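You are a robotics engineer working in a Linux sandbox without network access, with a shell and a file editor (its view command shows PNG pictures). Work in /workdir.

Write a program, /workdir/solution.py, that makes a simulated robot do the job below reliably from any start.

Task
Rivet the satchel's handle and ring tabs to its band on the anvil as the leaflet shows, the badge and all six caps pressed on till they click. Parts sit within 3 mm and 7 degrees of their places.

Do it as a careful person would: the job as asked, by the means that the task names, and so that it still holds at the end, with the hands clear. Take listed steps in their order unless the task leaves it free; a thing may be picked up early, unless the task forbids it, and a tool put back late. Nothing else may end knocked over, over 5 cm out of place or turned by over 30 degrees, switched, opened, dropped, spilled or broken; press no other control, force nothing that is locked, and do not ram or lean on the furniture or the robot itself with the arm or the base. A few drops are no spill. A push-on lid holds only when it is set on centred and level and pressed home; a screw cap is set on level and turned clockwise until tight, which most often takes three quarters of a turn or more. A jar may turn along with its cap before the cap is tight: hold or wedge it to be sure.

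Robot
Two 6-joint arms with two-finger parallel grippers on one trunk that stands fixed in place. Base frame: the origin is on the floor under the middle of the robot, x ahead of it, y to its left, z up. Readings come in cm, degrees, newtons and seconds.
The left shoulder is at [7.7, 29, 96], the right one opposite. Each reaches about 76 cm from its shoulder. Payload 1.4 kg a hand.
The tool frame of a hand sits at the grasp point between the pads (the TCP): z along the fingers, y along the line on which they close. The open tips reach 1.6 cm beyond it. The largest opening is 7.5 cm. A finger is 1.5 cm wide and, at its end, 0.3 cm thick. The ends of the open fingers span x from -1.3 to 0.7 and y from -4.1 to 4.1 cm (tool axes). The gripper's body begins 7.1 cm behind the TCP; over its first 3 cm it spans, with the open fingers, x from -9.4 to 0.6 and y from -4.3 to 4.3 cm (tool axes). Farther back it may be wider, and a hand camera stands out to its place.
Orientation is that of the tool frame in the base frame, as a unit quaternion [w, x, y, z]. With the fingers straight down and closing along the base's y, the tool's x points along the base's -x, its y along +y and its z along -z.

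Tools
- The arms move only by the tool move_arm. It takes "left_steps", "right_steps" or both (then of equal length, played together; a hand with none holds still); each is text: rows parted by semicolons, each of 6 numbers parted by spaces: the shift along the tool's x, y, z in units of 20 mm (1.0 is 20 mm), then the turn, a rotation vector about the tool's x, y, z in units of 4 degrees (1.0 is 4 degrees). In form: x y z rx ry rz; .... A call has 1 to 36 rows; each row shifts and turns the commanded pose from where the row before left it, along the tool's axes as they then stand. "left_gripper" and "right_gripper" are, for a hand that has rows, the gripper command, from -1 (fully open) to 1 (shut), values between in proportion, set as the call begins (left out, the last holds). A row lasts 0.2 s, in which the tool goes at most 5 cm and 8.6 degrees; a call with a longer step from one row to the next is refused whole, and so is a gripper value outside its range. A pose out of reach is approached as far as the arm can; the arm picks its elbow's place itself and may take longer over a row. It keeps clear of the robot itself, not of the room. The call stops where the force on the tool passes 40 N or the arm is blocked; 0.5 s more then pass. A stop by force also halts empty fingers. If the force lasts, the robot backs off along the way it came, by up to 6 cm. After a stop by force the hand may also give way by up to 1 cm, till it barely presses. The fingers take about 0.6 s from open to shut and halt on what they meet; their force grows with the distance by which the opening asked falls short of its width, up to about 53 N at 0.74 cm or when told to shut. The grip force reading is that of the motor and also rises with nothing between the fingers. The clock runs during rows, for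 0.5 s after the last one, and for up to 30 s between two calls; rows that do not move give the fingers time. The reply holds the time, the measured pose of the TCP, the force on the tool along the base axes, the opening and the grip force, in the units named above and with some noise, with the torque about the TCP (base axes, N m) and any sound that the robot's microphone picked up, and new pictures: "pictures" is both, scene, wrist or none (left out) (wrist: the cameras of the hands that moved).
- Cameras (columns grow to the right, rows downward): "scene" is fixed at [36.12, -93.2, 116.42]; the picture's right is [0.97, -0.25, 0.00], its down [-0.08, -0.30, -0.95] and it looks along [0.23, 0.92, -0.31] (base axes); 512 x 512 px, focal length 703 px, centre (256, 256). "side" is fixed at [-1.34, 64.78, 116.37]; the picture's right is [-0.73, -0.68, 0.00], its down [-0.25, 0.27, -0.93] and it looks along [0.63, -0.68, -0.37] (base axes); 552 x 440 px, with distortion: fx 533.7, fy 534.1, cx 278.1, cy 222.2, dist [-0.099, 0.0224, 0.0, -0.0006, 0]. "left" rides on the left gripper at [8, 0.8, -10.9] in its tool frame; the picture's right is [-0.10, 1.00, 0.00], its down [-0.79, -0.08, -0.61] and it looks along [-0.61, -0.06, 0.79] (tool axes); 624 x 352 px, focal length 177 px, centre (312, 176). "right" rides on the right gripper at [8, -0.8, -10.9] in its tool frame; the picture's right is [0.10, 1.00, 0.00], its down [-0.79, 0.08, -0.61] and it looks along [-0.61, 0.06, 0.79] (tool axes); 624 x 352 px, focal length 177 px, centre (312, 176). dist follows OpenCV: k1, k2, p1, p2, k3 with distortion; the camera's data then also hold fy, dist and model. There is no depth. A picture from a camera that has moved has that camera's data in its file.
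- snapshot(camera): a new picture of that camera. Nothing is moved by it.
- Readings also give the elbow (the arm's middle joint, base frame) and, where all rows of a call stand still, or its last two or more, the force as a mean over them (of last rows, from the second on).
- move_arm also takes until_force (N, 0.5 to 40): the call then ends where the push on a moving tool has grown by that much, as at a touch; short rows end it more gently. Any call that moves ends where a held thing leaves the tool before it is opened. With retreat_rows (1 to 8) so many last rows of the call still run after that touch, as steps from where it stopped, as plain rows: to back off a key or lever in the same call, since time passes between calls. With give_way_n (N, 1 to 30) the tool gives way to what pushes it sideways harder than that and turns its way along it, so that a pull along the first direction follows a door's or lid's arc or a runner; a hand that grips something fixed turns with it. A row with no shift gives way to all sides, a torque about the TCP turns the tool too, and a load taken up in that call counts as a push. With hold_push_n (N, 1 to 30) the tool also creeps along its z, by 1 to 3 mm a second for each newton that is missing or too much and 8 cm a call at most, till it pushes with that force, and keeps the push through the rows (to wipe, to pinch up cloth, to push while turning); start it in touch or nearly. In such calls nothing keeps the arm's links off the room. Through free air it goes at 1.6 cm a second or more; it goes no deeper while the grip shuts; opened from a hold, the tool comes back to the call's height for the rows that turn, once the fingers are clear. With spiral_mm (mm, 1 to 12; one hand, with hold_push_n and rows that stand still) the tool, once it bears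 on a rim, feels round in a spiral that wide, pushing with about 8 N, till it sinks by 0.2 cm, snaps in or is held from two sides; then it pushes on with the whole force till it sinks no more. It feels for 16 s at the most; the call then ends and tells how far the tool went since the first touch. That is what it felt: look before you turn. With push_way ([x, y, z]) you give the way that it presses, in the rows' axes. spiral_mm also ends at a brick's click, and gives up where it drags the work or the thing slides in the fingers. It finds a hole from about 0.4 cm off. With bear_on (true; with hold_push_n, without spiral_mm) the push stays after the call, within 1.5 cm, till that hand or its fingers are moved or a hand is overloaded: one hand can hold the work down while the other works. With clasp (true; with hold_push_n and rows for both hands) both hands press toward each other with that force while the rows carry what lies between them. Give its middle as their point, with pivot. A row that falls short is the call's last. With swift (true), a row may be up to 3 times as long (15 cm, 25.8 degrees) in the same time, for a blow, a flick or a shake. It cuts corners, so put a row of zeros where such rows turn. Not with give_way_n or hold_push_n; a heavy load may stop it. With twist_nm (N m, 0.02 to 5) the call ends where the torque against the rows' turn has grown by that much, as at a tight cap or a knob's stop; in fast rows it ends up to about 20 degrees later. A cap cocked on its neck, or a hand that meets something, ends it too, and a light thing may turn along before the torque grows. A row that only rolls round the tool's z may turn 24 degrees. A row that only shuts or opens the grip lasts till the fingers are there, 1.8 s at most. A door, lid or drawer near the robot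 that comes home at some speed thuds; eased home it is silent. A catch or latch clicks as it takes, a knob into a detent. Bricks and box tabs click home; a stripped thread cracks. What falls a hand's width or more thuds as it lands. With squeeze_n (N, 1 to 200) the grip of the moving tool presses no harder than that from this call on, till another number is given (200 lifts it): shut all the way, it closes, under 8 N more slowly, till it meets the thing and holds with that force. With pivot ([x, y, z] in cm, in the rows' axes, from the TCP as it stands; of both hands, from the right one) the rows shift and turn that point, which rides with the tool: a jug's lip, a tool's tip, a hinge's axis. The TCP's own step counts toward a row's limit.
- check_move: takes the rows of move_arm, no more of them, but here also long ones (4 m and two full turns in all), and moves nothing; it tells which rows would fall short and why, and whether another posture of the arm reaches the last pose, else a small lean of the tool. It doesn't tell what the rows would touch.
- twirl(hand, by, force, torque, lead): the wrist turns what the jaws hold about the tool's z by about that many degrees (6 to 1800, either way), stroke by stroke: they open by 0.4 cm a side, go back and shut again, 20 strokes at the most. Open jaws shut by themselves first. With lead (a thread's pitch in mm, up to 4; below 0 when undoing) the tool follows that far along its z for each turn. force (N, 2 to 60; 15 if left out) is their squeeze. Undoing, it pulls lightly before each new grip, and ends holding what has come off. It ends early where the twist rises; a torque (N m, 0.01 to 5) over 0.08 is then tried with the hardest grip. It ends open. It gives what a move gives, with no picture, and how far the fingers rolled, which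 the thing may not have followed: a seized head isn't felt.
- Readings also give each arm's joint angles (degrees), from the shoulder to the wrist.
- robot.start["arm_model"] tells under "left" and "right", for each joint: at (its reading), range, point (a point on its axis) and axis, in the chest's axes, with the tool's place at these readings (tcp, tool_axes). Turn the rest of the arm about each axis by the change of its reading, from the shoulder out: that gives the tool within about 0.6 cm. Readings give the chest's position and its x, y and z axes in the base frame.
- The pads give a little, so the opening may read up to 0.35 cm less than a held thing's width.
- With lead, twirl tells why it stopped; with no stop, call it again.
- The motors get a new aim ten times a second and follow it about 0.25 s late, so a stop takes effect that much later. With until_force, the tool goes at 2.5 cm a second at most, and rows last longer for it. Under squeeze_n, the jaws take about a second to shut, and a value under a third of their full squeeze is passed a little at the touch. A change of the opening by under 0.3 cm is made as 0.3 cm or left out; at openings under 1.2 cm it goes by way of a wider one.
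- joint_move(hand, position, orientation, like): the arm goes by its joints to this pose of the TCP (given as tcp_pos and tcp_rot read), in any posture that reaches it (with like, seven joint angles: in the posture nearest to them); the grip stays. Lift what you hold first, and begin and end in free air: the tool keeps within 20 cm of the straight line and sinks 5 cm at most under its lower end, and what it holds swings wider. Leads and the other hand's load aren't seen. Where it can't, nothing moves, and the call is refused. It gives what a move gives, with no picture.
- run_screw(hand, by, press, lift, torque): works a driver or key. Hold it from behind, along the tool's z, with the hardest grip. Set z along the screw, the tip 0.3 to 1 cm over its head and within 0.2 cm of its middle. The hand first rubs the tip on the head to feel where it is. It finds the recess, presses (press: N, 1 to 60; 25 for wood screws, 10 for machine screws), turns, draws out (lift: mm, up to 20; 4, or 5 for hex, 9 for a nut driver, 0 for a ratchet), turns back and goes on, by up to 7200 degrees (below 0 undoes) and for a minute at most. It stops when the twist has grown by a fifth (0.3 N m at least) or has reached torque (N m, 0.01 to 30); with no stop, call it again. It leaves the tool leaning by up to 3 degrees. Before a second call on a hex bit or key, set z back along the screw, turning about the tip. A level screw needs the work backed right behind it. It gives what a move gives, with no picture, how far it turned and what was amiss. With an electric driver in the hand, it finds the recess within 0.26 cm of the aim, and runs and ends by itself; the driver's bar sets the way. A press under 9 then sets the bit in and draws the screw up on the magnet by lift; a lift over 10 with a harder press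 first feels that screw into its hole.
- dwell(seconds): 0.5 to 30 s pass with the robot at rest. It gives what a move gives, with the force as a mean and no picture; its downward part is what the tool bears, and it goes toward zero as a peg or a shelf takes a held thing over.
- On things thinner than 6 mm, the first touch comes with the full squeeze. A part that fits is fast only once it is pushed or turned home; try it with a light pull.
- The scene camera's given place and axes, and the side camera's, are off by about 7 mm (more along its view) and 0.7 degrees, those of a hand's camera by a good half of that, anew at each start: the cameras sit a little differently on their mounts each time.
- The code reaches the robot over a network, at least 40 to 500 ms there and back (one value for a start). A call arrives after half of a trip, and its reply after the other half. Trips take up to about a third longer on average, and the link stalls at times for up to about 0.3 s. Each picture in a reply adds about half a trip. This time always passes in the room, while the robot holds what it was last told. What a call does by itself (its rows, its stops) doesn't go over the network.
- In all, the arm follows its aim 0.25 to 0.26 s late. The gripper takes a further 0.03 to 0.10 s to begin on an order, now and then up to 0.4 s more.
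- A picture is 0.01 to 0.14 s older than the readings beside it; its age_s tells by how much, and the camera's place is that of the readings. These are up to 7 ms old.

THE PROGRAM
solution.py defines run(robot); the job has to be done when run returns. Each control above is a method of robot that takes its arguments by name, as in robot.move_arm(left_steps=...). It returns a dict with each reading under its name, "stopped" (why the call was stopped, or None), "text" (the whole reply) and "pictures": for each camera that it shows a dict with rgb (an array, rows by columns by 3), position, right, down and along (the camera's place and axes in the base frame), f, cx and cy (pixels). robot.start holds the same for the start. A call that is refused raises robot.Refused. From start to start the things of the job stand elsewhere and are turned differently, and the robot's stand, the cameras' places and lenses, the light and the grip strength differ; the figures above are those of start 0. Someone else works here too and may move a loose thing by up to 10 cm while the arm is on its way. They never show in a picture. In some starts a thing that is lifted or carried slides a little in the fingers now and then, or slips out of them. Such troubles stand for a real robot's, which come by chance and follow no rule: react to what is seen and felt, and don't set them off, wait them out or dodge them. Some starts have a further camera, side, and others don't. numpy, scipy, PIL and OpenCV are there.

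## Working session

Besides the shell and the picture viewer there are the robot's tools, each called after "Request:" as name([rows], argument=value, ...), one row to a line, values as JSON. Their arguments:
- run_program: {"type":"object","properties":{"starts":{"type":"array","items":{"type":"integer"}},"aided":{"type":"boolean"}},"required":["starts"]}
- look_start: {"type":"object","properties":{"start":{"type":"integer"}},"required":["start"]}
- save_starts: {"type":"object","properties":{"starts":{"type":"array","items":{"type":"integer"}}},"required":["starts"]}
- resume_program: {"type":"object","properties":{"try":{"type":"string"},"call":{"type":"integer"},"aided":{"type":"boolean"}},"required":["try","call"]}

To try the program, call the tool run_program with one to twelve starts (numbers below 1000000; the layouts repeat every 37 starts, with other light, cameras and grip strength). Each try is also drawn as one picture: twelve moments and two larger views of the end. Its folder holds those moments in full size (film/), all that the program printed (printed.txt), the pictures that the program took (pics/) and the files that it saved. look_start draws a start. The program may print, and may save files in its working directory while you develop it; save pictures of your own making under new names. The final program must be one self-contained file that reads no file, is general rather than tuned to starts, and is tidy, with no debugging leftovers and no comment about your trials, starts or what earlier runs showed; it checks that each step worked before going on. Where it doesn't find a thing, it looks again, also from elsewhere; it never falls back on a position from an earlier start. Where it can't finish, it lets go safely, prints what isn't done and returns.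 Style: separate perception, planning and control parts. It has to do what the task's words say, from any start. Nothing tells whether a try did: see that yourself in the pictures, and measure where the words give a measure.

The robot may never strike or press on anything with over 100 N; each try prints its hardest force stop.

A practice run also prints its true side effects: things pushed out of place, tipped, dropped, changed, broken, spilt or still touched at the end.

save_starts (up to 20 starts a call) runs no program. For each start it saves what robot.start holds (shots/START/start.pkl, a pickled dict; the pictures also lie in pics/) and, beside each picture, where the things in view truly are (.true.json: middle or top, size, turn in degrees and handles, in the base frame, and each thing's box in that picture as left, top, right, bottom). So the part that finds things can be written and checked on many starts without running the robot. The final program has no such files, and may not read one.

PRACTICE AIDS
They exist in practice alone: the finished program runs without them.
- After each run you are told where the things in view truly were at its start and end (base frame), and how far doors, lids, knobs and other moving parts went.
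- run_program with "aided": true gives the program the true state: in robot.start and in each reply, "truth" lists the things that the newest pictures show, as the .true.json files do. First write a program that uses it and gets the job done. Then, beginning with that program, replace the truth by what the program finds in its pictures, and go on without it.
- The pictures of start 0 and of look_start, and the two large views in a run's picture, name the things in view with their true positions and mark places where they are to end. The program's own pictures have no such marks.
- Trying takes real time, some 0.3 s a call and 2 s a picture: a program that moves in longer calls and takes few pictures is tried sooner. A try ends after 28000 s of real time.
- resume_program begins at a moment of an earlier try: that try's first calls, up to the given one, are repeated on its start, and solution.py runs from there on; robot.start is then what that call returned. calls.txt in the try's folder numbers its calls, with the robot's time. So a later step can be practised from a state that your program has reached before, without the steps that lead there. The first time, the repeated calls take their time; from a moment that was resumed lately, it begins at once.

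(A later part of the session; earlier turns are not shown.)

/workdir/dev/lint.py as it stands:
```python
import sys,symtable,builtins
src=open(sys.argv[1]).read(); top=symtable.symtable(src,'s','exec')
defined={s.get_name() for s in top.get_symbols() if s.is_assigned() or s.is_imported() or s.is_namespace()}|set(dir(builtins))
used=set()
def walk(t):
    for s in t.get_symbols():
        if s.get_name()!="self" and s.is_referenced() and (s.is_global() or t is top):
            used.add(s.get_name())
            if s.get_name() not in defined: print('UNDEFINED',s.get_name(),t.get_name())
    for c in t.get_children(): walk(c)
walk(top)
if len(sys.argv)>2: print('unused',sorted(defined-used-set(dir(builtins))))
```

```bash
cd /workdir && cat src/23_*.py src/24_*.py src/25_*.py
```

```text
def ramp(values, low, high):
    return np.clip((values - low) / (high - low), 0, 1)


# How much colours, given by their channels, look like a material, from 0 to 1.
MATERIALS = {
    "light": lambda c: ramp(c("grey"), 0, 1.1),
    "gold": lambda c: ramp(c("gold"), 0.08, 0.3),
    "brown": lambda c: ramp(c("gold"), -0.04, -0.15) * ramp(c("grey"), 0.75, 0.55) * ramp(c("red"), 0.03, 0.1),
    "orange": lambda c: ramp(c("red"), 0.16, 0.22) * ramp(c("grey"), 0.45, 0.65),
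    "wood": lambda c: ramp(abs(c("red") - 0.13), 0.1, 0.04) * ramp(c("gold"), -0.15, -0.05),
    "green": lambda c: ramp(c("red"), 0.0, -0.12) * ramp(c("gold"), 0.05, 0.2),
    "grey": lambda c: ramp(abs(c("red")), 0.07, 0.03) * ramp(c("grey"), 0.5, 0.75),
}


class Plan:
    """Looks down on the table: the views are laid out on a level of the bench, in cells of a fixed size."""

    def __init__(self, views, bench, screens=(), cell=0.2, low=(-27, -38), high=(30, 54)):
        self.views, self.bench, self.screens, self.cell, self.mosaics = views, bench, screens, cell, {}
        self.grid = np.stack(np.meshgrid(*(np.arange(a, b, cell) for a, b in zip(low, high))), -1)

    def mosaic(self, material, height):
        """How much each cell looks like the material. Near views count most, and those hardly in
        which a screen may hide the cell."""
        if (material, height) not in self.mosaics:
            points = apply(self.bench, np.dstack([self.grid, np.full(self.grid.shape[:2], height)]))
            total = weights = 0
            for view in self.views:
                pixels, trust = view.project(points), np.full_like(view.clear, 30)
                for body in self.screens:
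                    for piece in body.shape.solids:
                        fill(trust, view.project(apply(body.pose, piece.corners)))
                weight = sample(view.clear * trust, pixels, cv2.INTER_NEAREST) * norm(points - view.camera[:3, 3]) ** -3.0
                total = total + weight * MATERIALS[material](functools.partial(channel, view.values("rgb", pixels)))
                weights = weights + weight
            self.mosaics[material, height] = (total / np.maximum(weights, 1e-9)).astype(np.float32)
        return self.mosaics[material, height]

    def is_ours(self, place):
        """Whether a small part at this place belongs to the job, and not to the one beside it."""
        x, y, _ = apply(inverse(self.bench), place)
        return x > -23 and y < 33

    def peaks(self, material, height, least):
        """The places at this height that look more like the material than those round them, the best first."""
        likeness = cv2.GaussianBlur(self.mosaic(material, height), (0, 0), 0.8)
        tops = (likeness == cv2.dilate(likeness, np.ones((7, 7)))) & (likeness > least)
        cells = self.grid[tops][np.argsort(-likeness[tops])]
        return apply(self.bench, prism(cells, height))

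    def kernel(self, yaw, inside, reach):
        """A patch turned by yaw that averages over the cells where inside(along, across) holds."""
        ticks = np.arange(-int(reach / self.cell), int(reach / self.cell) + 1) * self.cell
        turned = (ticks + 1j * ticks[:, None]) * np.exp(-1j * np.radians(yaw))
        patch = inside(turned.real, turned.imag).astype(np.float32)
        return patch / patch.sum()

    def search(self, shape, level, count, known, stands=()):
        """The best (score, pose) pairs for a shape on this level, beside the known bodies and over the stands."""
        terms, yaws, reach = PATTERNS[shape]
        best, best_yaws = -np.inf, 0
        for yaw in yaws:
            scores = sum(weight * cv2.filter2D(self.mosaic(material, level + height), -1, self.kernel(yaw, inside, reach),
                                               borderType=cv2.BORDER_REPLICATE) for weight, material, height, inside in terms)
            best, best_yaws = np.maximum(best, scores), np.where(scores > best, yaw, best_yaws)
        taken = np.zeros(self.grid.shape[:2], np.uint8)
        for body in known:
            for piece in body.shape.solids:
                corners = apply(inverse(self.bench) @ body.pose, piece.corners)
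                fill(taken, (corners[:, :2] - self.grid[0, 0]) / self.cell)
        best, found = best - cv2.dilate(taken, np.ones((9, 9))), []
        for stand in stands:
            best -= norm(self.grid - apply(inverse(self.bench), stand.place)[:2]) > stand.shape.radius
        for _ in range(count):
            cell = np.unravel_index(best.argmax(), best.shape)
            found.append((best[cell], self.bench @ pose((*self.grid[cell], level), best_yaws[cell] * Z)))
            best[norm(self.grid - self.grid[cell]) < 2.5] = -np.inf
        return found


def box(half_length, half_width, x=0.0, y=0.0):
    return lambda along, across: (abs(along - x) < half_length) & (abs(across - y) < half_width)


def rim(inner, outer):
    return lambda along, across: box(*outer)(along, across) & ~box(*inner)(along, across)


def mirrored(inside):
    return lambda along, across: inside(abs(along), abs(across))


def round_posts(inner, outer):
    def inside(along, across):
        distance = np.hypot(abs(along[..., None] - POST_PLACES).min(-1), across)
        return (inner <= distance) & (distance < outer)
    return inside


# What each kind of thing looks like from above: its terms, each a weight, a material, a height
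# and a region; the yaws at which it may stand; and how far the terms reach.
PATTERNS = {
    ANVIL: ([(1, "light", 2.6, box(13.5, 0.9)), (-2, "light", 0.8, rim((14.2, 1.3), (15, 2.9))),
             (1, "light", 0.8, rim((15.3, 3.3), (16.3, 4.3)))], np.arange(20, 161, 2), 17),
    BLOCK: ([(1, "wood", 1.2, box(5.8, 7.8)), (-1, "wood", 1.2, rim((6.3, 8.3), (8, 10)))], np.arange(0, 180, 3), 13),
    BAND: ([(1, "orange", 0.3, box(14, 1.8)), (-1, "orange", 0.3, rim((14.4, 2.2), (15.6, 3.2)))],
           np.arange(-90, 90, 2), 16),
    STRIP: ([(-1, "light", 0.15, round_posts(0, 0.25)), (1, "light", 0.15, round_posts(0.45, 1.0)),
             (0.4, "grey", 0.15, box(13, 1.2)), (-0.3, "grey", 0.15, mirrored(box(8, 0.3, 0, 1.9)))],
            np.arange(-90, 90, 1.5), 14),
    HANDLE: ([(0.7, "brown", 0.3, mirrored(box(2.2, 1.0, 8.2))), (0.3, "brown", 4.6, box(2, 0.6)),
              (-0.7, "brown", 0.3, mirrored(lambda a, b: (a > 7) & rim((10.9, 1.5), (11.8, 2.4))(a, b)))],
             np.arange(0, 180, 3), 12.5),
    TAB: ([(0.6, "brown", 0.3, box(0.9, 0.9, 0.1)), (0.3, "gold", 2.7, box(0.2, 0.7, 1.6)),
           (0.3, "gold", 1.4, lambda a, b: box(0.2, 0.2, 1.6, 1.35)(a, abs(b))),
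           (-0.6, "brown", 0.3, lambda a, b: (a < 0.8) & rim((1.2, 1.3), (1.8, 1.9))(a, b))], np.arange(0, 360, 10), 2.7),
    BADGE: ([(0.5, "green", 0.75, box(0.55, 0.25)), (0.5, "gold", 0.6, mirrored(box(0.3, 0.35, 1.4))),
             (-0.5, "gold", 0.6, rim((2.1, 1.1), (2.5, 1.7)))], np.arange(0, 180, 7.5), 3.1),
}


def refine(body, views, blockers=(), reaches=(3, 2, 1.5)):
    """Fits the body's pose to its outlines; returns the share of them that was found in place."""
    for reach in reaches:
        sightings = [trace(view, body, reach, blockers) for view in views]
        adjust(sightings, [body], tolerance=reach / 2.5)
    return match_of(sightings)


def refine_from(starts, body, views, blockers, spread, enough=0.75):
    """Fits the body's pose from each of the starts until one matches well; keeps the best."""
    best = (-1, None)
    for start in starts:
        body.pose = start
        body.expect(spread)
        best = max(best, (refine(body, views, blockers, (4, 3, 2, 1.5, 1.5)), body.pose), key=lambda pair: pair[0])
        if best[0] > enough:
            break
    body.pose = best[1]
    return best[0]


def likely_poses(body, views, blockers, poses, axes, count=3):
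    """Yields those of the poses, each shifted by up to 1.2 cm along two axes, that suit the views best."""
    shifts = np.array(list(itertools.product(np.arange(-12, 13) / 10, repeat=2))) @ axes
    scores, shown = np.zeros((2, len(poses), len(shifts)))
    for view in views:
        placed = outer_frame(view, body)
        inward = inverse(view.camera) @ placed @ inverse(body.pose)
        offsets = shifts @ inward[:3, :3].T
        for look, points, _, normals in outline_samples(view, body, blockers, spacing=2 + body.shape.radius / 4):
            steps = normals * np.maximum(0.06 * view.scale(apply(placed, points)), 1)[:, None]
            for k, each in enumerate(poses):
                pixels = view.pixels(apply(inward @ each, points) + offsets[:, None])
                inside, outside = (view.values(look.channel, pixels + k * steps, look.stitched) for k in (-1, 1))
                clear = sample(view.clear, pixels, cv2.INTER_NEAREST)
                scores[k] += np.sum(np.sqrt(ramp(contrast(look, inside, outside), 0.02, 0.3)) * clear, 1)
                shown[k] += clear.sum(1)
    scores = scores / np.maximum(shown, 0.7 * shown.max() + 1) - 0.03 * norm(shifts)
    for _ in range(count):
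        k, j = np.unravel_index(scores.argmax(), scores.shape)
        scores[max(k - 2, 0):k + 3, norm(shifts - shifts[j]) < 0.35] = -np.inf
        yield shifted(poses[k], shifts[j])


def refit(body, match_at, poses, axes, views, blockers, doubt):
    """Fits the body's pose from where it was, or from a likely pose if that matches better by
    more than the doubt; returns the match."""
    start = body.pose
    fits = [(match_at(start), body.pose)]
    if fits[0][0] < 1 - doubt:
        body.pose = start
        fits += [(match_at(each), body.pose) for each in list(likely_poses(body, views[:2], blockers, poses, axes))]
    match, body.pose = max(fits, key=lambda fit: fit[0] + doubt * (fit is fits[0]))
    body.fits = [round(float(f[0]), 2) for f in fits]  #D
    return match


def refind(body, views, blockers):
    """Fits the pose of a standing part anew, also if it has been nudged; returns how well that matches."""
    spins = body.shape in ROUND and tilt_of(body.pose) % 140 < 40
    sweep = 0 if spins else min(50 / body.shape.radius, 20)

    def match_at(start):
        body.pose = start
        body.expect((0.15, 0.15, 0.1 if body.shape in ROUND else 0.02, 0, 0, sweep / 6))
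        match = refine(body, views, blockers, (4, 3, 2, 1.5))
        return min(match, 0.2 + least_match([trace(view, body, 1.5, blockers) for view in views], body))

    poses = [nudged(body.pose, np.r_[0 * Z, turn * Z]) for turn in np.unique(np.linspace(-sweep, sweep, 15))]
    return refit(body, match_at, poses, np.array([X, Y]), views, blockers, 0.1)


PINCH = pose((0.1, 0, FINGER_END - 0.6))  # about where the pads hold a part


def track_shutting(body, view, blockers):
    """Fits the pose of a part that the fingers have just pushed into line, and that still stands."""
    if body.shape in ROUND:
        body.expect((0.1, 0.03, 0.06, 1, 2, 0))
    else:
        up = view.fingers[2, :3]
        ahead = unit(np.cross(Y, up))
        body.expect((0.1, 0.05, 0.01, 3 if body.shape in TALL else 0.3, 0.05, 1),
                    frame(PINCH[:3, 3], ahead, np.cross(up, ahead), up))
    refine(body, [view], blockers, (6, 4, 3, 2, 1.5) if body.shape in TALL else (3, 2, 1.5))


def track(body, view, blockers, first):
    """Fits the pose of a held part, also if it has turned between the fingers; it cannot have slid
    far from its first pose without dropping."""
    def slide():
        return apply(body.pose @ inverse(first), PINCH[:3, 3]) - PINCH[:3, 3]

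    def match_at(start):
        body.pose = start
        body.expect((0.1, 0.03, 0.06, 1, 2, 0) if body.shape in ROUND else
                    (0.04, 0.02, 0.02, 1.5 if body.shape in TALL else 0.3, 1.5, 0.3), None if body.shape in ROUND else PINCH)
        return refine(body, [view], blockers, (3, 2, 1.5)) - 0.3 * max(norm(slide()) - 0.3, 0)

    if body.shape in ROUND:
        start, match = body.pose, match_of([trace(view, body, 1.5, blockers)])
        body.fits = [round(float(match), 2), round(float(match_at(start)), 2)]  #D
        if match_at(start) < max(match + 0.3, 0.75):
            body.pose = start
        return
    turns = np.linspace(-1, 1, 21) * min(130 / body.shape.radius, 30)
    poses = [PINCH @ pose(turn=turn * Y) @ inverse(PINCH) @ shifted(body.pose, -slide()) for turn in turns]
    refit(body, match_at, poses, 0.6 * np.array([X, Z]), [view], blockers, 0.25)


def best_views(views, place, blockers, count, radius=0.55):
    """The views that show most of a small thing at this place, and largest."""
    probes = place + radius * np.array([X, -X, Y, -Y, Z, 0 * Z])
    merits = [np.mean(view.shows(probes) & ~hidden(view, probes, blockers)) ** 3 * view.scale(place)
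              if view.shows(place) else 0 for view in views]
    return [views[i] for i in np.argsort(merits)[::-1][:count] if merits[i] > 0.3 * max(merits)]


BORE_PROBES = np.array([prism(circle(0.42), 0), prism(circle(0.1), 0)])


def silhouette(view, body):
    """The pixels round a small body, and how much of each it covers."""
    middle = apply(body.pose, body.shape.middle)
    half = int(min(1.25 * view.scale(middle) * norm(view.rays(view.project(middle))) + 3, 60))
    corner = np.round(view.project(middle)) - half
    drawn = np.zeros((8 * half, 8 * half), np.uint8)
    for piece in body.shape.solids:
        fill(drawn, (view.project(apply(body.pose, piece.corners)) - corner + 0.5) * 4 - 0.5, 255)
    drawn = cv2.resize(drawn.astype(np.float32) / 255, None, None, 0.25, 0.25, cv2.INTER_AREA)
    return np.dstack(np.meshgrid(*[np.arange(2 * half)] * 2)) + corner, cv2.GaussianBlur(drawn, (0, 0), 0.8)


def bore_shows(view, cap):
    """How well a view should show a cap's bore, from 0 to 1."""
    facing = -unit(view.camera[:3, 3] - cap.place) @ cap.pose[:3, 2]
    return ramp(facing, 0.3, 0.55) * ramp(view.scale(cap.place), 6, 12) * view.shows(apply(cap.pose, BORE_PROBES)).all()


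def bore_darkness(view, cap, shift):
    """How much darker than most of the rim round it a cap's bore is."""
    rim, bore = view.values("grey", view.project(apply(cap.pose, BORE_PROBES)) + shift)
    return 1 - bore.min() / max(np.percentile(rim, 20), 0.05)


def gold_match(body, views, play=0.25):
    """How well a gold body explains the gold round it, from about 1 down; each view may be off by the play."""
    misfit = total = 1e-6
    evidence = 0
    for view in views:
        pixels, drawn = silhouette(view, body)
        near, shift = cv2.dilate(drawn, np.ones((5, 5))) > 0.02, np.zeros(2)
        limit = play * view.scale(body.place)
        for step in (1, 1, 0):
            usable = sample(view.clear, pixels + shift) * near
            gold = ramp(view.values("gold", pixels + shift), 0.05, 0.43)
            seen, modelled = (np.tensordot(usable * each + 1e-9, pixels) / np.sum(usable * each + 1e-9)
                              for each in (gold, drawn))
            shift = np.clip(shift + step * (seen - modelled), -limit, limit)
        misfit, total = misfit + np.sum(usable * (gold - drawn) ** 2), total + np.sum(usable * drawn ** 2)
        sharpness = body.shape is CAP and bore_shows(view, body)
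        if sharpness:
            evidence += sharpness * np.clip(0.6 * (bore_darkness(view, body, shift) - 0.1 - 0.16 * sharpness), -0.08, 0.12)
    return 1 - misfit / total + np.clip(evidence, -0.15, 0.15)


# Each way that a post or cap can rest: the turn of its axis from upright, the height of its
# origin, and the point of its axis that looks like its middle.
RESTS = [(POST, 0, 0.0, 0.45), (POST, 106, 0.53, 0.5), (CAP, 0, 0.0, 0.45), (CAP, 90, 0.6, 0.45),
         (CAP, 180, 0.95, 0.45)]


def identify(place, level, views, blockers, rests=RESTS):
    """The post or cap, resting on this level, that best explains the gold at this place."""
    best = (-np.inf, None)
    for shape, tilt, height, middle in rests:
        options = []
        for yaw in np.arange(0, 360, 22.5) if tilt % 180 else [0]:
            guess = pose(turn=yaw * Z) @ pose(turn=tilt * Y)
            guess[:3, 3] = *(place - middle * guess[:3, 2])[:2], level + height
            options.append(Body(shape, guess, (1, 1, 0.03, 0, 0, 20 * (tilt % 180 > 0))))
        body = max(options, key=lambda option: gold_match(option, views))
        refine(body, views, blockers, (2, 1.5, 1.5))
        best = max(best, (gold_match(body, views) - 0.015 * (tilt > 0), body), key=lambda pair: pair[0])
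    return best


def reidentify(body, views, blockers):
    """What a post or cap turns out to be in these views, and how well that explains them."""
    level = apply(body.pose, body.shape.corners)[:, 2].min()
    return identify(triangulate(views, np.r_[apply(body.pose, 0.45 * Z)[:2], level + 0.45]), level, views, blockers)


def level_at(place, supports):
    """The height of the top of whatever lies under this place."""
    level = TABLE
    for body in supports:
        inward = inverse(body.pose)
        for piece in body.shape.solids:
            start, end = apply(inward, [(*place[:2], TABLE + 10), (*place[:2], TABLE)])
            level = max(level, TABLE + 10 * (1 - piece.crossed(start, end[None], 0)[0]))
    return TABLE + ANVIL_PLATE if abs(level - TABLE - 0.58) < 0.05 else level


def find_rivets(plan, supports, blockers, known):
    """The posts and caps that the plan shows besides the known ones; the surest first."""
    options = []
    for height in (0, 1.0, 2.1, 2.85):
        for place in plan.peaks("gold", height + 0.45, 0.22):
            levels = (level_at(place + step, supports) for step in 0.45 * np.array([0 * X, X, -X, Y, -Y]))
            level = next((level for level in levels if abs(level - TABLE - height) < 0.45), None)
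            place[2] = (level or 0) + 0.45
            if level is None or not plan.is_ours(place) or any(
                    body.shape.distance(apply(inverse(body.pose), [place])) < 0.35 for body in (*known, *blockers)):
                continue
            seeing = best_views(plan.views, place, blockers, 6)
            if len(seeing) > 1:
                place = triangulate(seeing, place)
                if np.percentile([view.values("gold", view.project(place)) for view in seeing], 30) > 0.14:
                    options.append(identify(place, level, seeing, blockers))
    found = []
    for score, body in sorted(options, key=lambda pair: -pair[0]):
        if score > 0.45 and all(norm((body.middle - other.middle)[:2]) > 0.95 for other in (*known, *found)):
            body.certainty = score
            found.append(body)
    print('rivets', [describe((b.certainty, b)) for b in found])  #D
    return found


def triangulate(views, place):
    """Moves a place on its level to the middle of the gold that the views show round it."""
    ticks = np.linspace(-0.8, 0.8, 17)
    around = np.dstack([*np.meshgrid(ticks, ticks), np.zeros((17, 17))]).reshape(-1, 3)
    for _ in range(2):
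        gold = np.mean([np.clip(view.values("gold", view.project(place + around)), 0, 0.4)
                        for view in views], 0)
        weight = np.maximum(gold - 0.5 * gold.max(), 0) + 1e-9
        place = place + weight @ around / weight.sum()
    return place




def fit_fingers(eye, views):
    """Finds where the fingers are in the camera's axes, from their dark outlines."""
    fingers = Body(None, np.eye(4), [0.4] * 3 + [0.25] * 3)
    fingers.holder = eye
    for reach in (10, 6, 3, 2, 1.5):
        sightings = []
        for view in views:
            view.clear = np.ones_like(view.clear)
            fingers.shape = Shape("fingers", [Piece(solid, DARK) for solid in finger_solids(view.opening)[:4]])
            sightings.append(trace(view, fingers, reach))
            sightings[-1].noise = np.where(sightings[-1].points[:, 2] > -3, sightings[-1].noise, np.inf)
        adjust(sightings, [fingers], tolerance=reach / 2.5)
    eye.grip = eye.grip @ fingers.pose
    for view in views:
        view.update()
        view.balance()


class Scene:
    """What is known to be where: fixtures, loose parts, and the parts already in their places."""

    def __init__(self):
        self.anvil = None
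        self.fixtures, self.loose, self.placed = [], [], []
        self.hints = []  # places where a missing part may be
        self.ghosts = {}  # posts and caps that a close look has not borne out, with their scores

    @property
    def bench(self):
        """The frame of the table: under the anvil's middle, x away from the front edge, y along the anvil."""
        return self.anvil.pose @ pose(turn=-90 * Z)

    def bodies(self, *excepted):
        return [body for body in self.fixtures + self.loose + self.placed if body not in excepted]

    def standing(self, *excepted):
        return [body for body in self.bodies(*excepted) if body.holder is None]

    def supports(self):
        """The things on which a small part may lie."""
        return [self.anvil] + [body for body in self.standing() if body.shape in (BLOCK, RACK, STRIP, BAND)]

    def top(self):
        """The height that nothing on the table reaches, also if a large part has gone astray."""
        return max(TABLE + (8 if self.lacks_tall() else 4), *(body.top for body in self.standing()))

    def lacks_tall(self):
        return any(self.missing(shape) for shape in (HANDLE, STRIP, BAND))

    def count(self, *shapes):
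        return sum(body.shape in shapes for body in self.loose + self.placed)

    def missing(self, shape):
        return max(LARGE_PARTS.get(shape, [len(POST_PLACES)])[0] - self.count(shape), 0)

    def complete(self):
        return not any(self.missing(shape) for shape in (*LARGE_PARTS, *ROUND))

    def doubtful(self):
        """The posts and caps that need a close look: all but the clear, upright posts."""
        return [body for body in self.loose if body.certainty < (
            0.8 if body.shape is POST and tilt_of(body.pose) < 35 and self.count(POST) <= len(POST_PLACES) else np.inf)]

    def forget(self, body):
        for bodies in (self.loose, self.placed):
            if body in bodies:
                bodies.remove(body)

    def on_anvil(self, along=0.0, height=0.0, yaw=0.0):
        return self.anvil.pose @ pose((along, 0, ANVIL_TOP + height), yaw * Z)


class Watch:
    """The views of one approach, fitted together with everything that they show."""

    def __init__(self, scene, unsure=()):
        self.scene, self.views, self.sightings = scene, [], []
        self.free = scene.standing(scene.anvil, *unsure)
        for body in self.free:
            body.expect((0.12, 0.12, 0, 0, 0, 0 if body.shape in ROUND else 0.4))

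    def add(self, view):
        blockers = self.scene.bodies()
        shown = [self.scene.anvil] + [
            body for body in self.free if body.holder is None and (
                body.shape.radius > 5 or view.shows(body.place) and view.scale(body.place) > 5.5)]
        self.views.append(view)
        for reach in (3, 2, 1.5):
            fresh = [trace(view, body, reach, blockers) for body in shown]
            fresh = [s for s in fresh if np.isfinite(s.noise).sum() > max(0.4 * len(s.points), 2)]
            shown = [sighting.body for sighting in fresh]
            seen = [body for body in self.free if any(s.body is body for s in self.sightings + fresh)]
            adjust(self.sightings + fresh, seen, self.views, tolerance=reach / 2.5)
        self.sightings += fresh
        for body in seen:
            if body not in self.scene.placed:
                body.pose = body.guess
        return view
```

```bash
cd /workdir && cat src/21_*.py src/26_*.py; cat dev/harness.py dev/dbg.py; cat mk.sh
```

```text
# A look names a channel, whether it is high (1), low (-1) or just different (0) inside an
# outline, and whether stitches run beside that.
Look = collections.namedtuple("Look", "channel sign stitched", defaults=[False])
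LIGHT, DARK, GOLD, RED, ANY = Look("grey", 1), Look("grey", -1), Look("brass", 1), Look("red", 1), Look("rgb", 0)
BROWN, TAN = Look("grey", -1, True), Look("red", 1, True)


class Piece:
    """A convex piece of a shape; one with no look only hides things."""

    def __init__(self, corners, look=None, solid=True):
        self.corners, self.look = np.array(corners, float), look
        self.planes = np.unique(ConvexHull(self.corners).equations.round(6), axis=0) if solid else None

    def crossed(self, origin, points, margin):
        """How far along each sight line (1 is at the point) it enters the piece; inf if never."""
        gap = -(self.planes[:, :3] @ origin + self.planes[:, 3] - margin)
        rate = (points - origin) @ self.planes[:, :3].T
        share = gap / np.where(abs(rate) < 1e-9, 1e-9, rate)
        enter = np.where(rate <= -1e-9, share, 0).max(1)
        return np.where(enter < np.where(rate > -1e-9, share, np.inf).min(1), enter, np.inf)


def prism(outline, *levels):
    return np.vstack([np.c_[outline, np.full(len(outline), level)] for level in levels])


def circle(radius, x=0.0, y=0.0, count=16):
    angles = np.arange(count) * 2 * np.pi / count
    return np.c_[np.cos(angles), np.sin(angles)] * radius + [x, y]


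def rectangle(half_length, half_width, corner=0.0):
    signs = np.array([(1, 1), (-1, 1), (-1, -1), (1, -1)])
    centres = signs * [half_length - corner, half_width - corner]
    return np.vstack([circle(corner, *centre, count=16 if corner else 1) for centre in centres])


def turned(*profile):
    """The corners of a round piece, from (radius, height) pairs."""
    return np.vstack([prism(circle(radius), level) for radius, level in profile])


def outer_frame(view, body):
    return view.fingers @ body.pose if body.holder is view.eye else body.pose


def hidden(view, points, blockers, margin=0.0):
    """Which of the points lie behind one of the bodies."""
    result, origin = np.zeros(len(points), bool), view.camera[:3, 3]
    for blocker in blockers:
        if blocker.holder in (None, view.eye):
            result |= blocker.shape.hides(outer_frame(view, blocker), origin, points, margin)
    return result


def outline_samples(view, body, blockers=(), spacing=2.0):
    """Yields each look with the visible points of its outlines, their pixels and outward normals."""
    placed = outer_frame(view, body)
    to_camera = inverse(view.camera) @ placed
    origin = inverse(to_camera)[:3, 3]
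    margin = 1.0 / view.scale(placed[:3, 3])
    blockers = [blocker for blocker in blockers if blocker is not body]
    for piece in body.shape.pieces:
        seen = apply(to_camera, piece.corners)
        if piece.look is None or seen[:, 2].min() < 1.5:
            continue
        order = hull(view.pixels(seen))
        corners, seen = piece.corners[order], seen[order]
        sides = np.roll(view.pixels(seen), -1, 0) - view.pixels(seen)
        lengths = np.maximum(norm(sides), 1e-6)
        count = int(np.clip(lengths.sum() / spacing, 10, 700))
        run = (np.arange(count) + 0.5) / count * lengths.sum()
        side = np.searchsorted(np.cumsum(lengths), run)
        after = (side + 1) % len(corners)
        share = 1 - (np.cumsum(lengths)[side] - run) / lengths[side]
        share = share * seen[side, 2] / (share * seen[side, 2] + (1 - share) * seen[after, 2])
        points = corners[side] + share[:, None] * (corners[after] - corners[side])
        normals = unit(sides[side])[:, ::-1] * [1, -1]
        pixels = view.pixels(apply(to_camera, points))
        keep = np.all([sample(view.clear, pixels + step * normals, cv2.INTER_NEAREST) for step in (-2, 2)], 0)
        if piece.look == GOLD and norm(placed[:3, 3] - view.fingers[:3, 3]) < 6:
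            hand = Body(gripper(round(view.opening, 1), False), view.fingers)
            beside = (pixels + step * normals for step in (-0.5, 1.8))
            depths = apply(to_camera, points)[:, 2:] + 0.3
            keep = ~np.any([hidden(view, view.camera[:3, 3] + view.rays(spots) * depths, [hand], 0.03)
                            for spots in beside], 0)
        for other in body.shape.solids:
            if other is not piece and keep.any():
                if other.look == piece.look and piece.planes is not None:
                    keep &= np.isinf(other.crossed(origin, points, 0.5 * margin))
                else:
                    keep &= other.crossed(origin, points, -0.02) > 0.995
        if keep.any():
            nearer = points + 0.4 * unit(origin - points)
            keep &= ~hidden(view, apply(placed, nearer), blockers, min(margin, 0.12))
        if keep.any():
            yield piece.look, points[keep], pixels[keep], normals[keep]


def contrast(look, inside, outside):
    """How strongly pairs of samples of a channel show an outline with this look."""
    return np.maximum(look.sign * (inside - outside), 0) if look.sign else norm(inside - outside) / np.sqrt(3)


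def trace(view, body, reach=2.0, blockers=(), noise=0.6):
    """Finds the body's outlines within about reach pixels of where its pose puts them."""
    steps = np.arange(-np.ceil(reach + 2.5), np.ceil(reach + 2.5) + 0.1, 0.5)
    found = [(np.zeros((0, 3)), np.zeros((0, 2)), np.zeros((0, 2)), np.zeros(0))]
    for look, points, pixels, normals in outline_samples(view, body, blockers):
        spots = pixels[:, None] + steps[:, None] * normals[:, None]
        sideways = normals[:, None, ::-1] * [0.7, -0.7]
        profile = sum(view.values(look.channel, spots + k * sideways, look.stitched) for k in (-1, 0, 1)) / 3
        change = contrast(look, profile[:, :-3], profile[:, 3:])
        offsets = (steps[:-3] + steps[3:]) / 2
        peak = np.argmax(change * np.exp(-0.5 * (offsets / reach) ** 2) * (abs(offsets) <= reach + 0.5), 1)
        near = abs(offsets - offsets[peak, None]) <= 1.6
        strength = np.max(change * near, 1) + 1e-6
        weight = np.maximum(change - 0.5 * strength[:, None], 0) * near + 1e-9
        shift = weight @ offsets / weight.sum(1)
        found.append((points, normals, pixels + shift[:, None] * normals,
                      np.where(strength > 0.04, noise * np.hypot(1, 0.08 / strength), np.inf)))
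    return Sighting(view, body, *map(np.concatenate, zip(*found)))


def match_of(sightings):
    """The share of the outlines that was found where the body's pose puts them."""
    return sum(sighting.hits().sum() for sighting in sightings) / max(sum(len(s.points) for s in sightings), 8)


def belies(view, body, blockers, enough):
    """Whether a view should show enough points of the body's outlines, and most are not there."""
    sighting = trace(view, body, 1.5, blockers)
    print('  belies', len(sighting.points), '%.2f' % match_of([sighting]))  #D
    return len(sighting.points) > enough and match_of([sighting]) < 0.4


def least_match(sightings, body):
    """As match_of, but of the outlines that fix the body along its x or its y, whichever do worse."""
    weights = np.vstack([(sighting.linearise()[2][:, :3] @ body.pose[:3, :2]) ** 2 for sighting in sightings])
    hits = np.concatenate([sighting.hits() for sighting in sightings])
    return np.min(hits @ weights / np.maximum(weights.sum(0), 1e-9))


def edge_points(corners, spacing=0.3):
    """Points along the edges of a convex piece."""
    solid = ConvexHull(corners)
    points = [corners[solid.vertices]]
    for face, (triangle, neighbours) in enumerate(zip(solid.simplices, solid.neighbors)):
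        for opposite, other in enumerate(neighbours):
            if face < other and solid.equations[face, :3] @ solid.equations[other, :3] < 0.999:
                start, end = corners[np.delete(triangle, opposite)]
                points.append(np.linspace(start, end, int(norm(end - start) / spacing) + 2)[1:-1])
    points = np.vstack(points)
    return points[np.unique((points / (0.7 * spacing)).round(), axis=0, return_index=True)[1]]


class Shape:
    """The convex pieces of a kind of thing, in its own frame."""

    def __init__(self, name, pieces):
        self.name, self.pieces = name, pieces
        self.solids = [piece for piece in pieces if piece.planes is not None]
        self.corners = np.vstack([piece.corners for piece in pieces])
        self.outermost = self.corners[ConvexHull(self.corners).vertices]
        self.middle = (self.corners.min(0) + self.corners.max(0)) / 2
        self.radius = norm(self.corners - self.middle).max()
        self.edges = np.vstack([edge_points(piece.corners) for piece in self.solids])

    def hides(self, placed, origin, points, margin):
        """Which of the points lie behind the shape at this pose, as seen from the origin."""
        start, ends = apply(inverse(placed), origin), apply(inverse(placed), points)
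        if norm(np.cross(unit(ends - start), self.middle - start)).min() > self.radius + margin:
            return np.zeros(len(points), bool)
        return np.any([piece.crossed(start, ends, margin) < 1 for piece in self.solids], 0)

    def distance(self, points):
        """Roughly how far the nearest of the points is from the shape; below zero inside it."""
        points = points[np.all((points > self.corners.min(0) - 1.5) & (points < self.corners.max(0) + 1.5), 1)]
        return min((points @ piece.planes[:, :3].T + piece.planes[:, 3]).max(1).min(initial=1.5)
                   for piece in self.solids)


def holes(places, radius, level, look):
    return [Piece(prism(circle(radius, x), level), look, solid=False) for x in places]


def tube(path, radii, look):
    """A bent tube along a path in the x-z plane."""
    normals = unit(np.gradient(path, axis=0, edge_order=2)) @ [[0, 0, 1], [-1, 0, 0]]
    rings = [(x, 0, z) + circle(radius, count=12) @ [Y, normal]
             for (x, z), normal, radius in zip(path, normals, radii)]
    return [Piece(np.vstack(pair), look) for pair in zip(rings, rings[1:])]


FLAT = (1, 1, 0, 0, 0, 4)  # the spread of a thing that stands on a known level

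# How many there are of each of the larger parts, and the levels on which to look for them,
# each with the thing that can hold a part there.
ON_TABLE, ON_BLOCK, ON_RACK = (0, None), (BLOCK_TOP, BLOCK), (RACK_TOP, RACK)
LARGE_PARTS = {BAND: (1, [ON_RACK, ON_TABLE, ON_BLOCK]), STRIP: (1, [ON_RACK, ON_TABLE, ON_BLOCK]),
               HANDLE: (1, [ON_TABLE]), BADGE: (1, [(STAND_TOP, STAND), ON_TABLE, (ANVIL_TOP + 0.6, BAND)]),
               TAB: (2, [ON_TABLE, ON_BLOCK])}

# The least sum of pattern score and outline match at which a thing counts as found.
MERITS = {ANVIL: 1.0, BLOCK: 1.2, BAND: 1.3, STRIP: 1.1, HANDLE: 1.0, BADGE: 1.3, TAB: 1.1}


def find_large(plan, shape, levels, scene):
    """The thing of this shape that the plan shows best, besides the known ones; None if there is none."""
    for level, holder in levels:
        stands = [body for body in scene.fixtures + scene.placed if body.shape is holder]
        if holder in (BLOCK, BAND) and not stands:
            continue
        known = [body for body in scene.standing(*scene.fixtures) if body.top > TABLE + level + 0.1]
        merits = {}
        for score, guess in plan.search(shape, level, 3, known, stands):
            if score > 0.2 and (shape is not BADGE or plan.is_ours(guess[:3, 3])):
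                body = Body(shape, guess, FLAT)
                merits[body] = score + refine(body, plan.views, scene.bodies(), (4, 3, 2))
        print('  cand', shape.name, level, [(b.place[:2].round(), round(float(m), 2)) for b, m in merits.items()])  #D
        if merits and max(merits.values()) > MERITS[shape]:
            return max(merits, key=merits.get)
        scene.hints += [body.place for body in merits if merits[body] > MERITS[shape] - 0.15]
    return None


def find_stand(body, views, scene):
    """Adds the rack or stand on which a part was found, if it is not known yet."""
    shape, height, sides = {BADGE: (STAND, STAND_TOP, [0]), BAND: (RACK, RACK_TOP, [-3.25, 3.25])}[body.shape]
    if body.place[2] > TABLE + 1 and all(other.shape is not shape for other in scene.fixtures):
        stands = [Body(shape, body.pose @ pose((0, side, -height)), FLAT) for side in sides]
        scene.fixtures.append(max(stands, key=lambda stand: refine(stand, views, scene.bodies(), (4, 3, 2))))


def find_missing_parts(scene, plan):
    for shape, (_, levels) in LARGE_PARTS.items():
        for _ in range(scene.missing(shape)):
            for body in filter(None, [find_large(plan, shape, levels, scene)]):
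                scene.loose.append(body)
                if shape in (BADGE, BAND):
                    find_stand(body, plan.views, scene)


def find_missing_rivets(scene, plan):
    missing = scene.missing(POST) + scene.missing(CAP)
    if missing:
        known = [body for body in (*scene.standing(), *scene.ghosts) if body.shape in ROUND]
        blockers = [body for body in scene.standing() if body.shape not in ROUND]
        scene.loose += find_rivets(plan, scene.supports(), blockers, known)[:missing]


def calibrate_on(bodies, views, blockers, reaches, marks=(), spots=()):
    """Fits the eyes' errors, the views and the bodies together."""
    eyes = list({view.eye: 0 for view in views})
    for reach in reaches:
        outlines = [trace(view, body, reach, blockers, noise=1) for view in views for body in bodies
                    if body.shape.radius > 5 or view.shows(body.place) and view.scale(body.place) > 6]
        adjust([*spots, *outlines], [*bodies, *marks], views, eyes, tolerance=reach / 3)


def read_scene(views):
    """Calibrates the eyes on the views of a first survey, and finds the larger things on the table."""
    scene = Scene()
    for eye in {view.eye: 0 for view in views}:
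        fit_fingers(eye, [view for view in views if view.eye is eye])
    marks, spots = calibrate_on_spots(views)
    scene.anvil = find_large(Plan(views, pose(TABLE * Z), (), 0.25, (22, -36), (76, 42)), ANVIL, [ON_TABLE], scene)
    if scene.anvil is None:
        raise Trouble("the anvil is not to be seen")
    scene.fixtures.append(scene.anvil)
    for view in views:
        view.eye.bench = scene.bench
        view.balance()
    calibrate_on([scene.anvil], views, [], (3, 2, 1.5), marks, spots)
    plan = Plan(views, scene.bench, [scene.anvil])
    scene.fixtures += filter(None, [find_large(plan, BLOCK, [ON_TABLE], scene)])
    find_missing_parts(scene, plan)
    calibrate_on([body for body in scene.bodies() if body.shape.radius > 5 and body.shape is not RACK],
                 views, scene.bodies(), (2, 1.5), marks, spots)
    for body in scene.loose:
        refine(body, views, scene.bodies(), (2, 1.5))
    return scene


def recalibrate(scene, views):
    """Improves the eyes' errors with everything that has been found since the first survey."""
    bodies = [body for body in scene.bodies() if body.shape not in (RACK, STAND) and tilt_of(body.pose) < 5]
    for body in bodies:
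        body.expect((1, 1, 0, 0, 0, 0 if body.shape in ROUND else 4))
    calibrate_on(bodies, views, scene.bodies(), (2, 1.5))


# How far a part that was put in its place may be from there: across, up and tilted.
LEEWAY = {POST: (0.25, 0.3, 8.5), CAP: (0.25, 0.2, 14), BADGE: (0.16, 0.2, 12), TAB: (0.25, 0.3, 7),
          STRIP: (0.5, 0.55, 8), BAND: (0.4, 0.45, 6), HANDLE: (0.4, 0.45, 6)}
YAW_LEEWAY = 4.5


def measure(body, home, views, blockers):
    """Fits the pose of a part that should be at home; tells whether it is there at all."""
    tilt = {POST: 15, CAP: 10, BADGE: 10, TAB: 5}.get(body.shape, 3)
    spread = (0.3, 0.3, 0.1 if body.shape is POST else 0.3, tilt, tilt, 0 if body.shape in ROUND else tilt)
    match = refine_from([shifted(home, height * Z) for height in (0, 0.5, 1.0)], body, views, blockers, spread, 0.6)
    body.match = match  #D
    return match > (0.65 if body.shape is BADGE else 0.33)


def sits_well(body, home, ends):
    """Whether a part is near enough to its home, also at these ends of it."""
    across, up, tilt = LEEWAY[body.shape]
    misses = apply(body.pose, ends) - apply(home, ends)
    return (norm(misses[:, :2]).max() < across and misses[:, 2].max() < up and tilt_of(body.pose) < tilt
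            and (body.shape in ROUND or abs(twist_between(home, body.pose)[5]) < YAW_LEEWAY))


def measure_level(body, home, views, blockers):
    """Fits the pose of a part that is known to have the height and tilt of its home, if it shows well."""
    body.pose = levelled(body.pose, home)
    body.expect((0.2, 0.2, 0, 0, 0, 0 if body.shape in ROUND else 2))
    if refine(body, views, blockers, (2, 1.5)) < 0.35:
        body.pose = body.guess


def gleams(post, views):
    """Whether the upper half of a standing post is gold in all the views that show it well."""
    shaft = post.place + np.outer(np.linspace(0.65, 1.25, 5), Z)
    for view in views:
        if view.shows(shaft).all() and view.scale(post.place) > 8:
            asides = np.outer(np.linspace(-0.25, 0.25, 11), unit(np.cross(post.place - view.camera[:3, 3], Z)))
            print('  gleam %.2f' % view.values("gold", view.project(shaft + asides[:, None])).mean(1).max(), end='')  #D
            if view.values("gold", view.project(shaft + asides[:, None])).mean(1).max() < 0.2:
                return False
    return True

# ---- dev harness ----
import pickle as _pk, os as _os, time as _time, traceback as _tb, glob as _glob
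np.set_printoptions(precision=2,suppress=True,linewidth=200)
LIMIT=1100
class Recorder:
    def __init__(s, robot, n0=0):
        s.r = robot; s.start = robot.start; s.Refused = robot.Refused; s.n=n0
    def __getattr__(s, name):
        if name.startswith('__'): raise AttributeError(name)
        f = getattr(s.r, name)
        def call(**k):
            s.n+=1
            if s.n==LIMIT: raise RuntimeError('call limit')
            o = f(**k)
            with open('log.txt','a') as g: _b.print('##',s.n,name,{a:b for a,b in k.items() if 'steps' not in a},'\n'+o['text'],file=g)
            for l in o['text'].split('\n'):
                if l.startswith('heard'): print('    HEARD',l,'call',s.n)
            return o
        return call
def _shapes(): return {k:v for k,v in globals().items() if isinstance(v,Shape) and k.isupper()}
class _P(_pk.Pickler):
    def persistent_id(s,o):
        if isinstance(o,Shape):
            for k,v in _shapes().items():
                if v is o: return ('shape',k)
        if isinstance(o,type) and globals().get(o.__name__) is o and o.__module__==Eye.__module__: return ('class',o.__name__)
        if isinstance(o,Recorder): return ('robot',)
        if isinstance(o,np.ndarray) and o.shape[:2]==(352,624):
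            if o.dtype!=np.uint8: return ('none',)
            return ('png',id(o),cv2.imencode('.png',o)[1].tobytes())
        if isinstance(o,np.ndarray) and o.size>300000: return ('none',)
def dump(obj,f): _P(open(f,'wb')).dump(obj)
def load(f,robot=None):
    class U(_pk.Unpickler):
        def persistent_load(s,p):
            if p[0] in('shape','class'): return globals()[p[1]]
            if p[0]=='png': return cv2.imdecode(np.frombuffer(p[2],np.uint8),-1)
            return robot if p[0]=='robot' else None
    return U(open(f,'rb')).load()

def resume(robot,f):
    robot=Recorder(robot); S=load('/workdir/runs/'+f,robot); robot.n=S['n']; return robot,S
def reaching(arm,place,tilt,roll=0): return pointing(place,heading(np.asarray(place)-arm.kinematics.base),tilt)@pose(turn=roll*Z)
def tips(F,x=0.0,h=0.0): return F@pose((-x,0,-(FINGER_END-h)))
def said(a): return [l for l in a.reply['text'].split('\n') if not l.startswith(('left','right','chest','time','stops so')) or 'reach' in l]
import builtins as _b
def dprint(*a,**k):
    with open('dev.txt','a') as f: _b.print(*a,file=f,**k)

def keep(view,hands):
    VV[:]=[view]; _os.makedirs('v',exist_ok=True)
    dump(dict(v=view,sc=hands.scene,held=hands.held,truth=hands.arm.reply.get('truth')),'v/%04d.pkl'%hands.arm.robot.n)
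cv2.setNumThreads(1)
print=dprint; VV=[]
T0=_time.time()
_TN={'post':'rivet post','cap':'rivet cap','strip':'stiffening strip','band':'leather band','handle':'leather handle','ring tab':'ring tab','badge':'oval badge'}
def _truth(a,b,near):
    L=[t for t in a.reply.get('truth',[]) if t['name']==_TN[b.shape.name]]
    return min(L,key=lambda t:norm(np.array(t['centre'])-near)) if L else None
def TR(a,b):
    P=b.pose if b.holder is None else a.fingers@b.pose; t=_truth(a,b,P[:3,3])
    return t and 'T %s y%d t%d'%(t['centre'],t['yaw'],t['tilt'])
def terr(a,b,v):
    P=outer_frame(v,b); m=apply(P,b.shape.middle); t=_truth(a,b,m)
    return t and 'T-est %s t%d/%d'%(np.array(t['centre'])-m,t['tilt'],tilt_of(P))
def describe(p): return '%s %s t%d %.2f'%(p[1].shape.name,p[1].place.round(1),tilt_of(p[1].pose),p[0])
def plan_text(b,t):
    G=t.start@t.grasp.fingers; E=t.goal@t.grasp.fingers
    return '%s %s->%s %s cost %.1f tilt %.0f->%.0f az %.0f->%.0f at %s'%(b.shape.name,b.place.round(1),t.goal[:3,3].round(1),t.eye.hand,t.cost,angle_between(G[:3,2],-Z),angle_between(E[:3,2],-Z),wrap(heading(G[:3,1])-90),wrap(heading(E[:3,1])-90),t.grasp.point_in_part.round(1))
def stock(job):
    print('STOCK',*['%s(%.1f,%.1f,%.1f%s)'%(b.shape.name,*b.place,' t%d'%tilt_of(b.pose) if tilt_of(b.pose)>5 else '') for b in job.scene.loose])
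#!/bin/sh
cd /workdir; cat src/*.py dev/harness.py dev/dbg.py "$@" > solution.py; python3 -m py_compile solution.py
python3 dev/lint.py solution.py
```

```bash
cd /workdir && grep -h "SNAPHELD badge" runs/*/dev.txt | head -30; echo; grep -H -B8 "SNAP badge" runs/04[4-7]*/dev.txt | grep -E "PUSH|press |SNAP " | cut -c1-220 | tail -80; ls runs | tail -20
```

```text
  SNAPHELD badge False 33 tilt 34 r 53 w 1.66 [-0.06  0.11  0.05  0.59  0.22 -0.16]
  SNAPHELD badge False 33 tilt 32 r 54 w 1.66 [-0.11  0.06  0.05  0.69  0.28  0.16]
  SNAPHELD badge False 36 tilt 38 r 53 w 1.66 [-0.17  0.17  0.01  1.06  0.47  0.49]
  SNAPHELD badge False 36 tilt 62 r 53 w 1.26 [-0.34 -0.04 -0.08  2.1  -0.39  0.76]
  SNAPHELD badge False 39 tilt 62 r 53 w 1.28 [-0.42 -0.14 -0.33  0.87  0.18  0.5 ]
  SNAPHELD badge False 39 tilt 6 r 41 w 1.65 [-0.14  0.06 -0.01 -0.18  0.33 -0.06]
  SNAPHELD badge False 39 tilt 15 r 44 w 1.67 [-0.39  0.07 -0.01 -0.13  0.89  0.04]
  SNAPHELD badge False 39 tilt 14 r 43 w 1.67 [-0.16 -0.05 -0.02  0.67  0.94 -0.05]
  SNAPHELD badge False 39 tilt 15 r 44 w 1.67 [-0.04  0.06  0.05 -0.17  0.17  0.07]
  SNAPHELD badge False 39 tilt 15 r 44 w 1.67 [ 0.05  0.04  0.04  0.08  0.08 -0.01]
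  SNAPHELD badge False 39 tilt 5 r 46 w 1.64 [-0.03 -0.    0.05 -0.16 -0.16  0.1 ]
  SNAPHELD badge False 39 tilt 6 r 45 w 1.64 [-0.09 -0.04  0.02 -0.33  0.    0.01]
  SNAPHELD badge False 39 tilt 5 r 46 w 1.67 [ 0.01  0.    0.02  0.09 -0.24  0.  ]
  SNAPHELD badge False 39 tilt 6 r 46 w 1.67 [-0.13 -0.01  0.01 -0.42  0.07 -0.14]
  SNAPHELD badge False 39 tilt 5 r 46 w 1.65 [-0.09  0.07  0.    0.17 -0.16  0.08]
  SNAPHELD badge False 39 tilt 5 r 46 w 1.65 [-0.13  0.01  0.01 -0.24 -0.4   0.05]
  SNAPHELD badge False 39 tilt 14 r 48 w 1.65 [-0.2  -0.31 -0.05 -0.56  0.26 -0.38]
  SNAPHELD badge False 20 tilt 6 r 46 w 0.51 [ 0.59 -0.16 -0.37 -1.46 -0.82  0.18]
  SNAPHELD badge False 20 tilt 32 r 58 w 3.81 [ 0.68 -0.13 -1.1   1.76  1.77  0.4 ]
  SNAPHELD badge False 20 tilt 61 r 58 w 3.81 [ 0.91 -0.51 -0.35 -1.86 -0.55  0.25]
  SNAPHELD badge False 39 tilt 13 r 39 w 1.65 [-0.01 -0.01 -0.03 -0.   -0.15 -0.2 ]
  SNAPHELD badge False 39 tilt 6 r 39 w 1.65 [ 0.02  0.03 -0.02  0.08 -0.08 -0.15]
  SNAPHELD badge False 39 tilt 6 r 39 w 1.65 [-0.05  0.07  0.04 -0.1  -0.23 -0.02]
  SNAPHELD badge True 33 tilt 10 r 46 w 1.66 [-0.06  0.06 -0.05 -0.   -0.16 -0.14]

runs/045_start13/dev.txt-PUSH badge [42.3  4.6 77.2]->[42.3  4.6 77.2] left cost 0.0 tilt 0->0 az -135->-135 at [-0.1  0.1  0.6] r 44
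runs/045_start13/dev.txt-   press 20 [0.04 0.02 0.05] [-0.01 -0.29  2.65] []
runs/045_start13/dev.txt-   press 25 [ 0.06 -0.06  0.08] [-0.54  0.62  1.85] []
runs/045_start13/dev.txt-   press 29 [0.01 0.03 0.04] [-0.05  0.14  2.77] []
runs/045_start13/dev.txt-   press 33 [-0.06 -0.   -0.07] [-1.42  1.19  0.63] ['heard: snap']
runs/045_start13/dev.txt:  SNAP badge True 33
runs/045_start6/dev.txt-PUSH badge [42.2 13.9 77.2]->[42.2 13.9 77.2] left cost 0.0 tilt 0->0 az -121->-121 at [-0.1  0.   0.6] r 40
runs/045_start6/dev.txt-   press 20 [0.03 0.04 0.02] [-0.3   0.43  2.29] []
runs/045_start6/dev.txt-   press 25 [0.01 0.01 0.02] [-0.66  0.74  1.9 ] []
runs/045_start6/dev.txt-   press 29 [0.04 0.   0.03] [ 0.45 -0.17  3.31] []
runs/045_start6/dev.txt-   press 33 [ 0.   -0.01 -0.07] [-0.3  -0.28  2.35] ['heard: snap']
runs/045_start6/dev.txt:  SNAP badge True 33
runs/045_start9/dev.txt-   press 20 [-0.13 -0.08  0.02] [-0.07 -0.05  2.42] []
runs/045_start9/dev.txt-   press 25 [-0.16 -0.08  0.02] [-1.23  0.31  1.93] []
runs/045_start9/dev.txt-   press 29 [-0.14 -0.08 -0.08] [-0.43  0.76  2.04] ['heard: snap']
runs/045_start9/dev.txt:  SNAP badge True 29
runs/046_start37/dev.txt-PUSH badge [51.9 -1.9 77.2]->[51.9 -1.9 77.2] right cost 6.3 tilt 24->24 az 31->31 at [ 0.3 -0.5  0.8] r 54
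runs/046_start37/dev.txt-   press 20 [-0.01  0.02  0.08] [0.12 0.37 2.52] []
runs/046_start37/dev.txt-   press 25 [ 0.02  0.02 -0.01] [-0.12  0.24  2.18] ['heard: snap']
runs/046_start37/dev.txt:  SNAP badge True 25
runs/046_start45/dev.txt-PUSH badge [41.7 14.5 77.2]->[41.7 14.5 77.2] left cost 0.0 tilt 0->0 az -119->-119 at [-0.1  0.   0.6] r 39
runs/046_start45/dev.txt-   press 20 [ 0.02  0.01 -0.08] [-0.09 -0.03  1.64] ['heard: snap']
runs/046_start45/dev.txt:  SNAP badge True 20
runs/046_start65/dev.txt-PUSH badge [52.1 -1.3 77.2]->[52.1 -1.3 77.2] right cost 6.0 tilt 20->20 az 30->30 at [ 0.3 -0.5  0.8] r 54
runs/046_start65/dev.txt-   press 20 [-0.18  0.04  0.05] [-2.   -1.53  1.53] []
runs/046_start65/dev.txt-   press 25 [-0.17  0.04 -0.03] [-0.86 -1.06 -0.05] ['heard: snap']
runs/046_start65/dev.txt:  SNAP badge True 25
runs/047_start81/dev.txt-PUSH badge [51.8  8.7 77.2]->[51.8  8.7 77.2] left cost 1.4 tilt 0->0 az 90->90 at [0.1 0.  0.6] r 51
runs/047_start81/dev.txt-   press 20 [-0.11  0.   -0.05] [-1.54  0.52  2.2 ] ['heard: snap']
runs/047_start81/dev.txt:  SNAP badge True 20
runs/047_start82/dev.txt-PUSH badge [41.6 14.6 77.2]->[41.6 14.6 77.2] left cost 0.0 tilt 0->0 az -119->-119 at [-0.1  0.   0.6] r 39
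runs/047_start82/dev.txt-   press 20 [-0.35 -0.01 -0.08] [-1.04 -0.01  2.18] ['heard: snap']
runs/047_start82/dev.txt:  SNAP badge True 20
043_start8
044_start31
045_start10
045_start13
045_start15
045_start3
045_start6
045_start9
046_start37
046_start39
046_start42
046_start45
046_start48
046_start62
046_start65
046_start68
047_start81
047_start82
047_start86
047_start99
```

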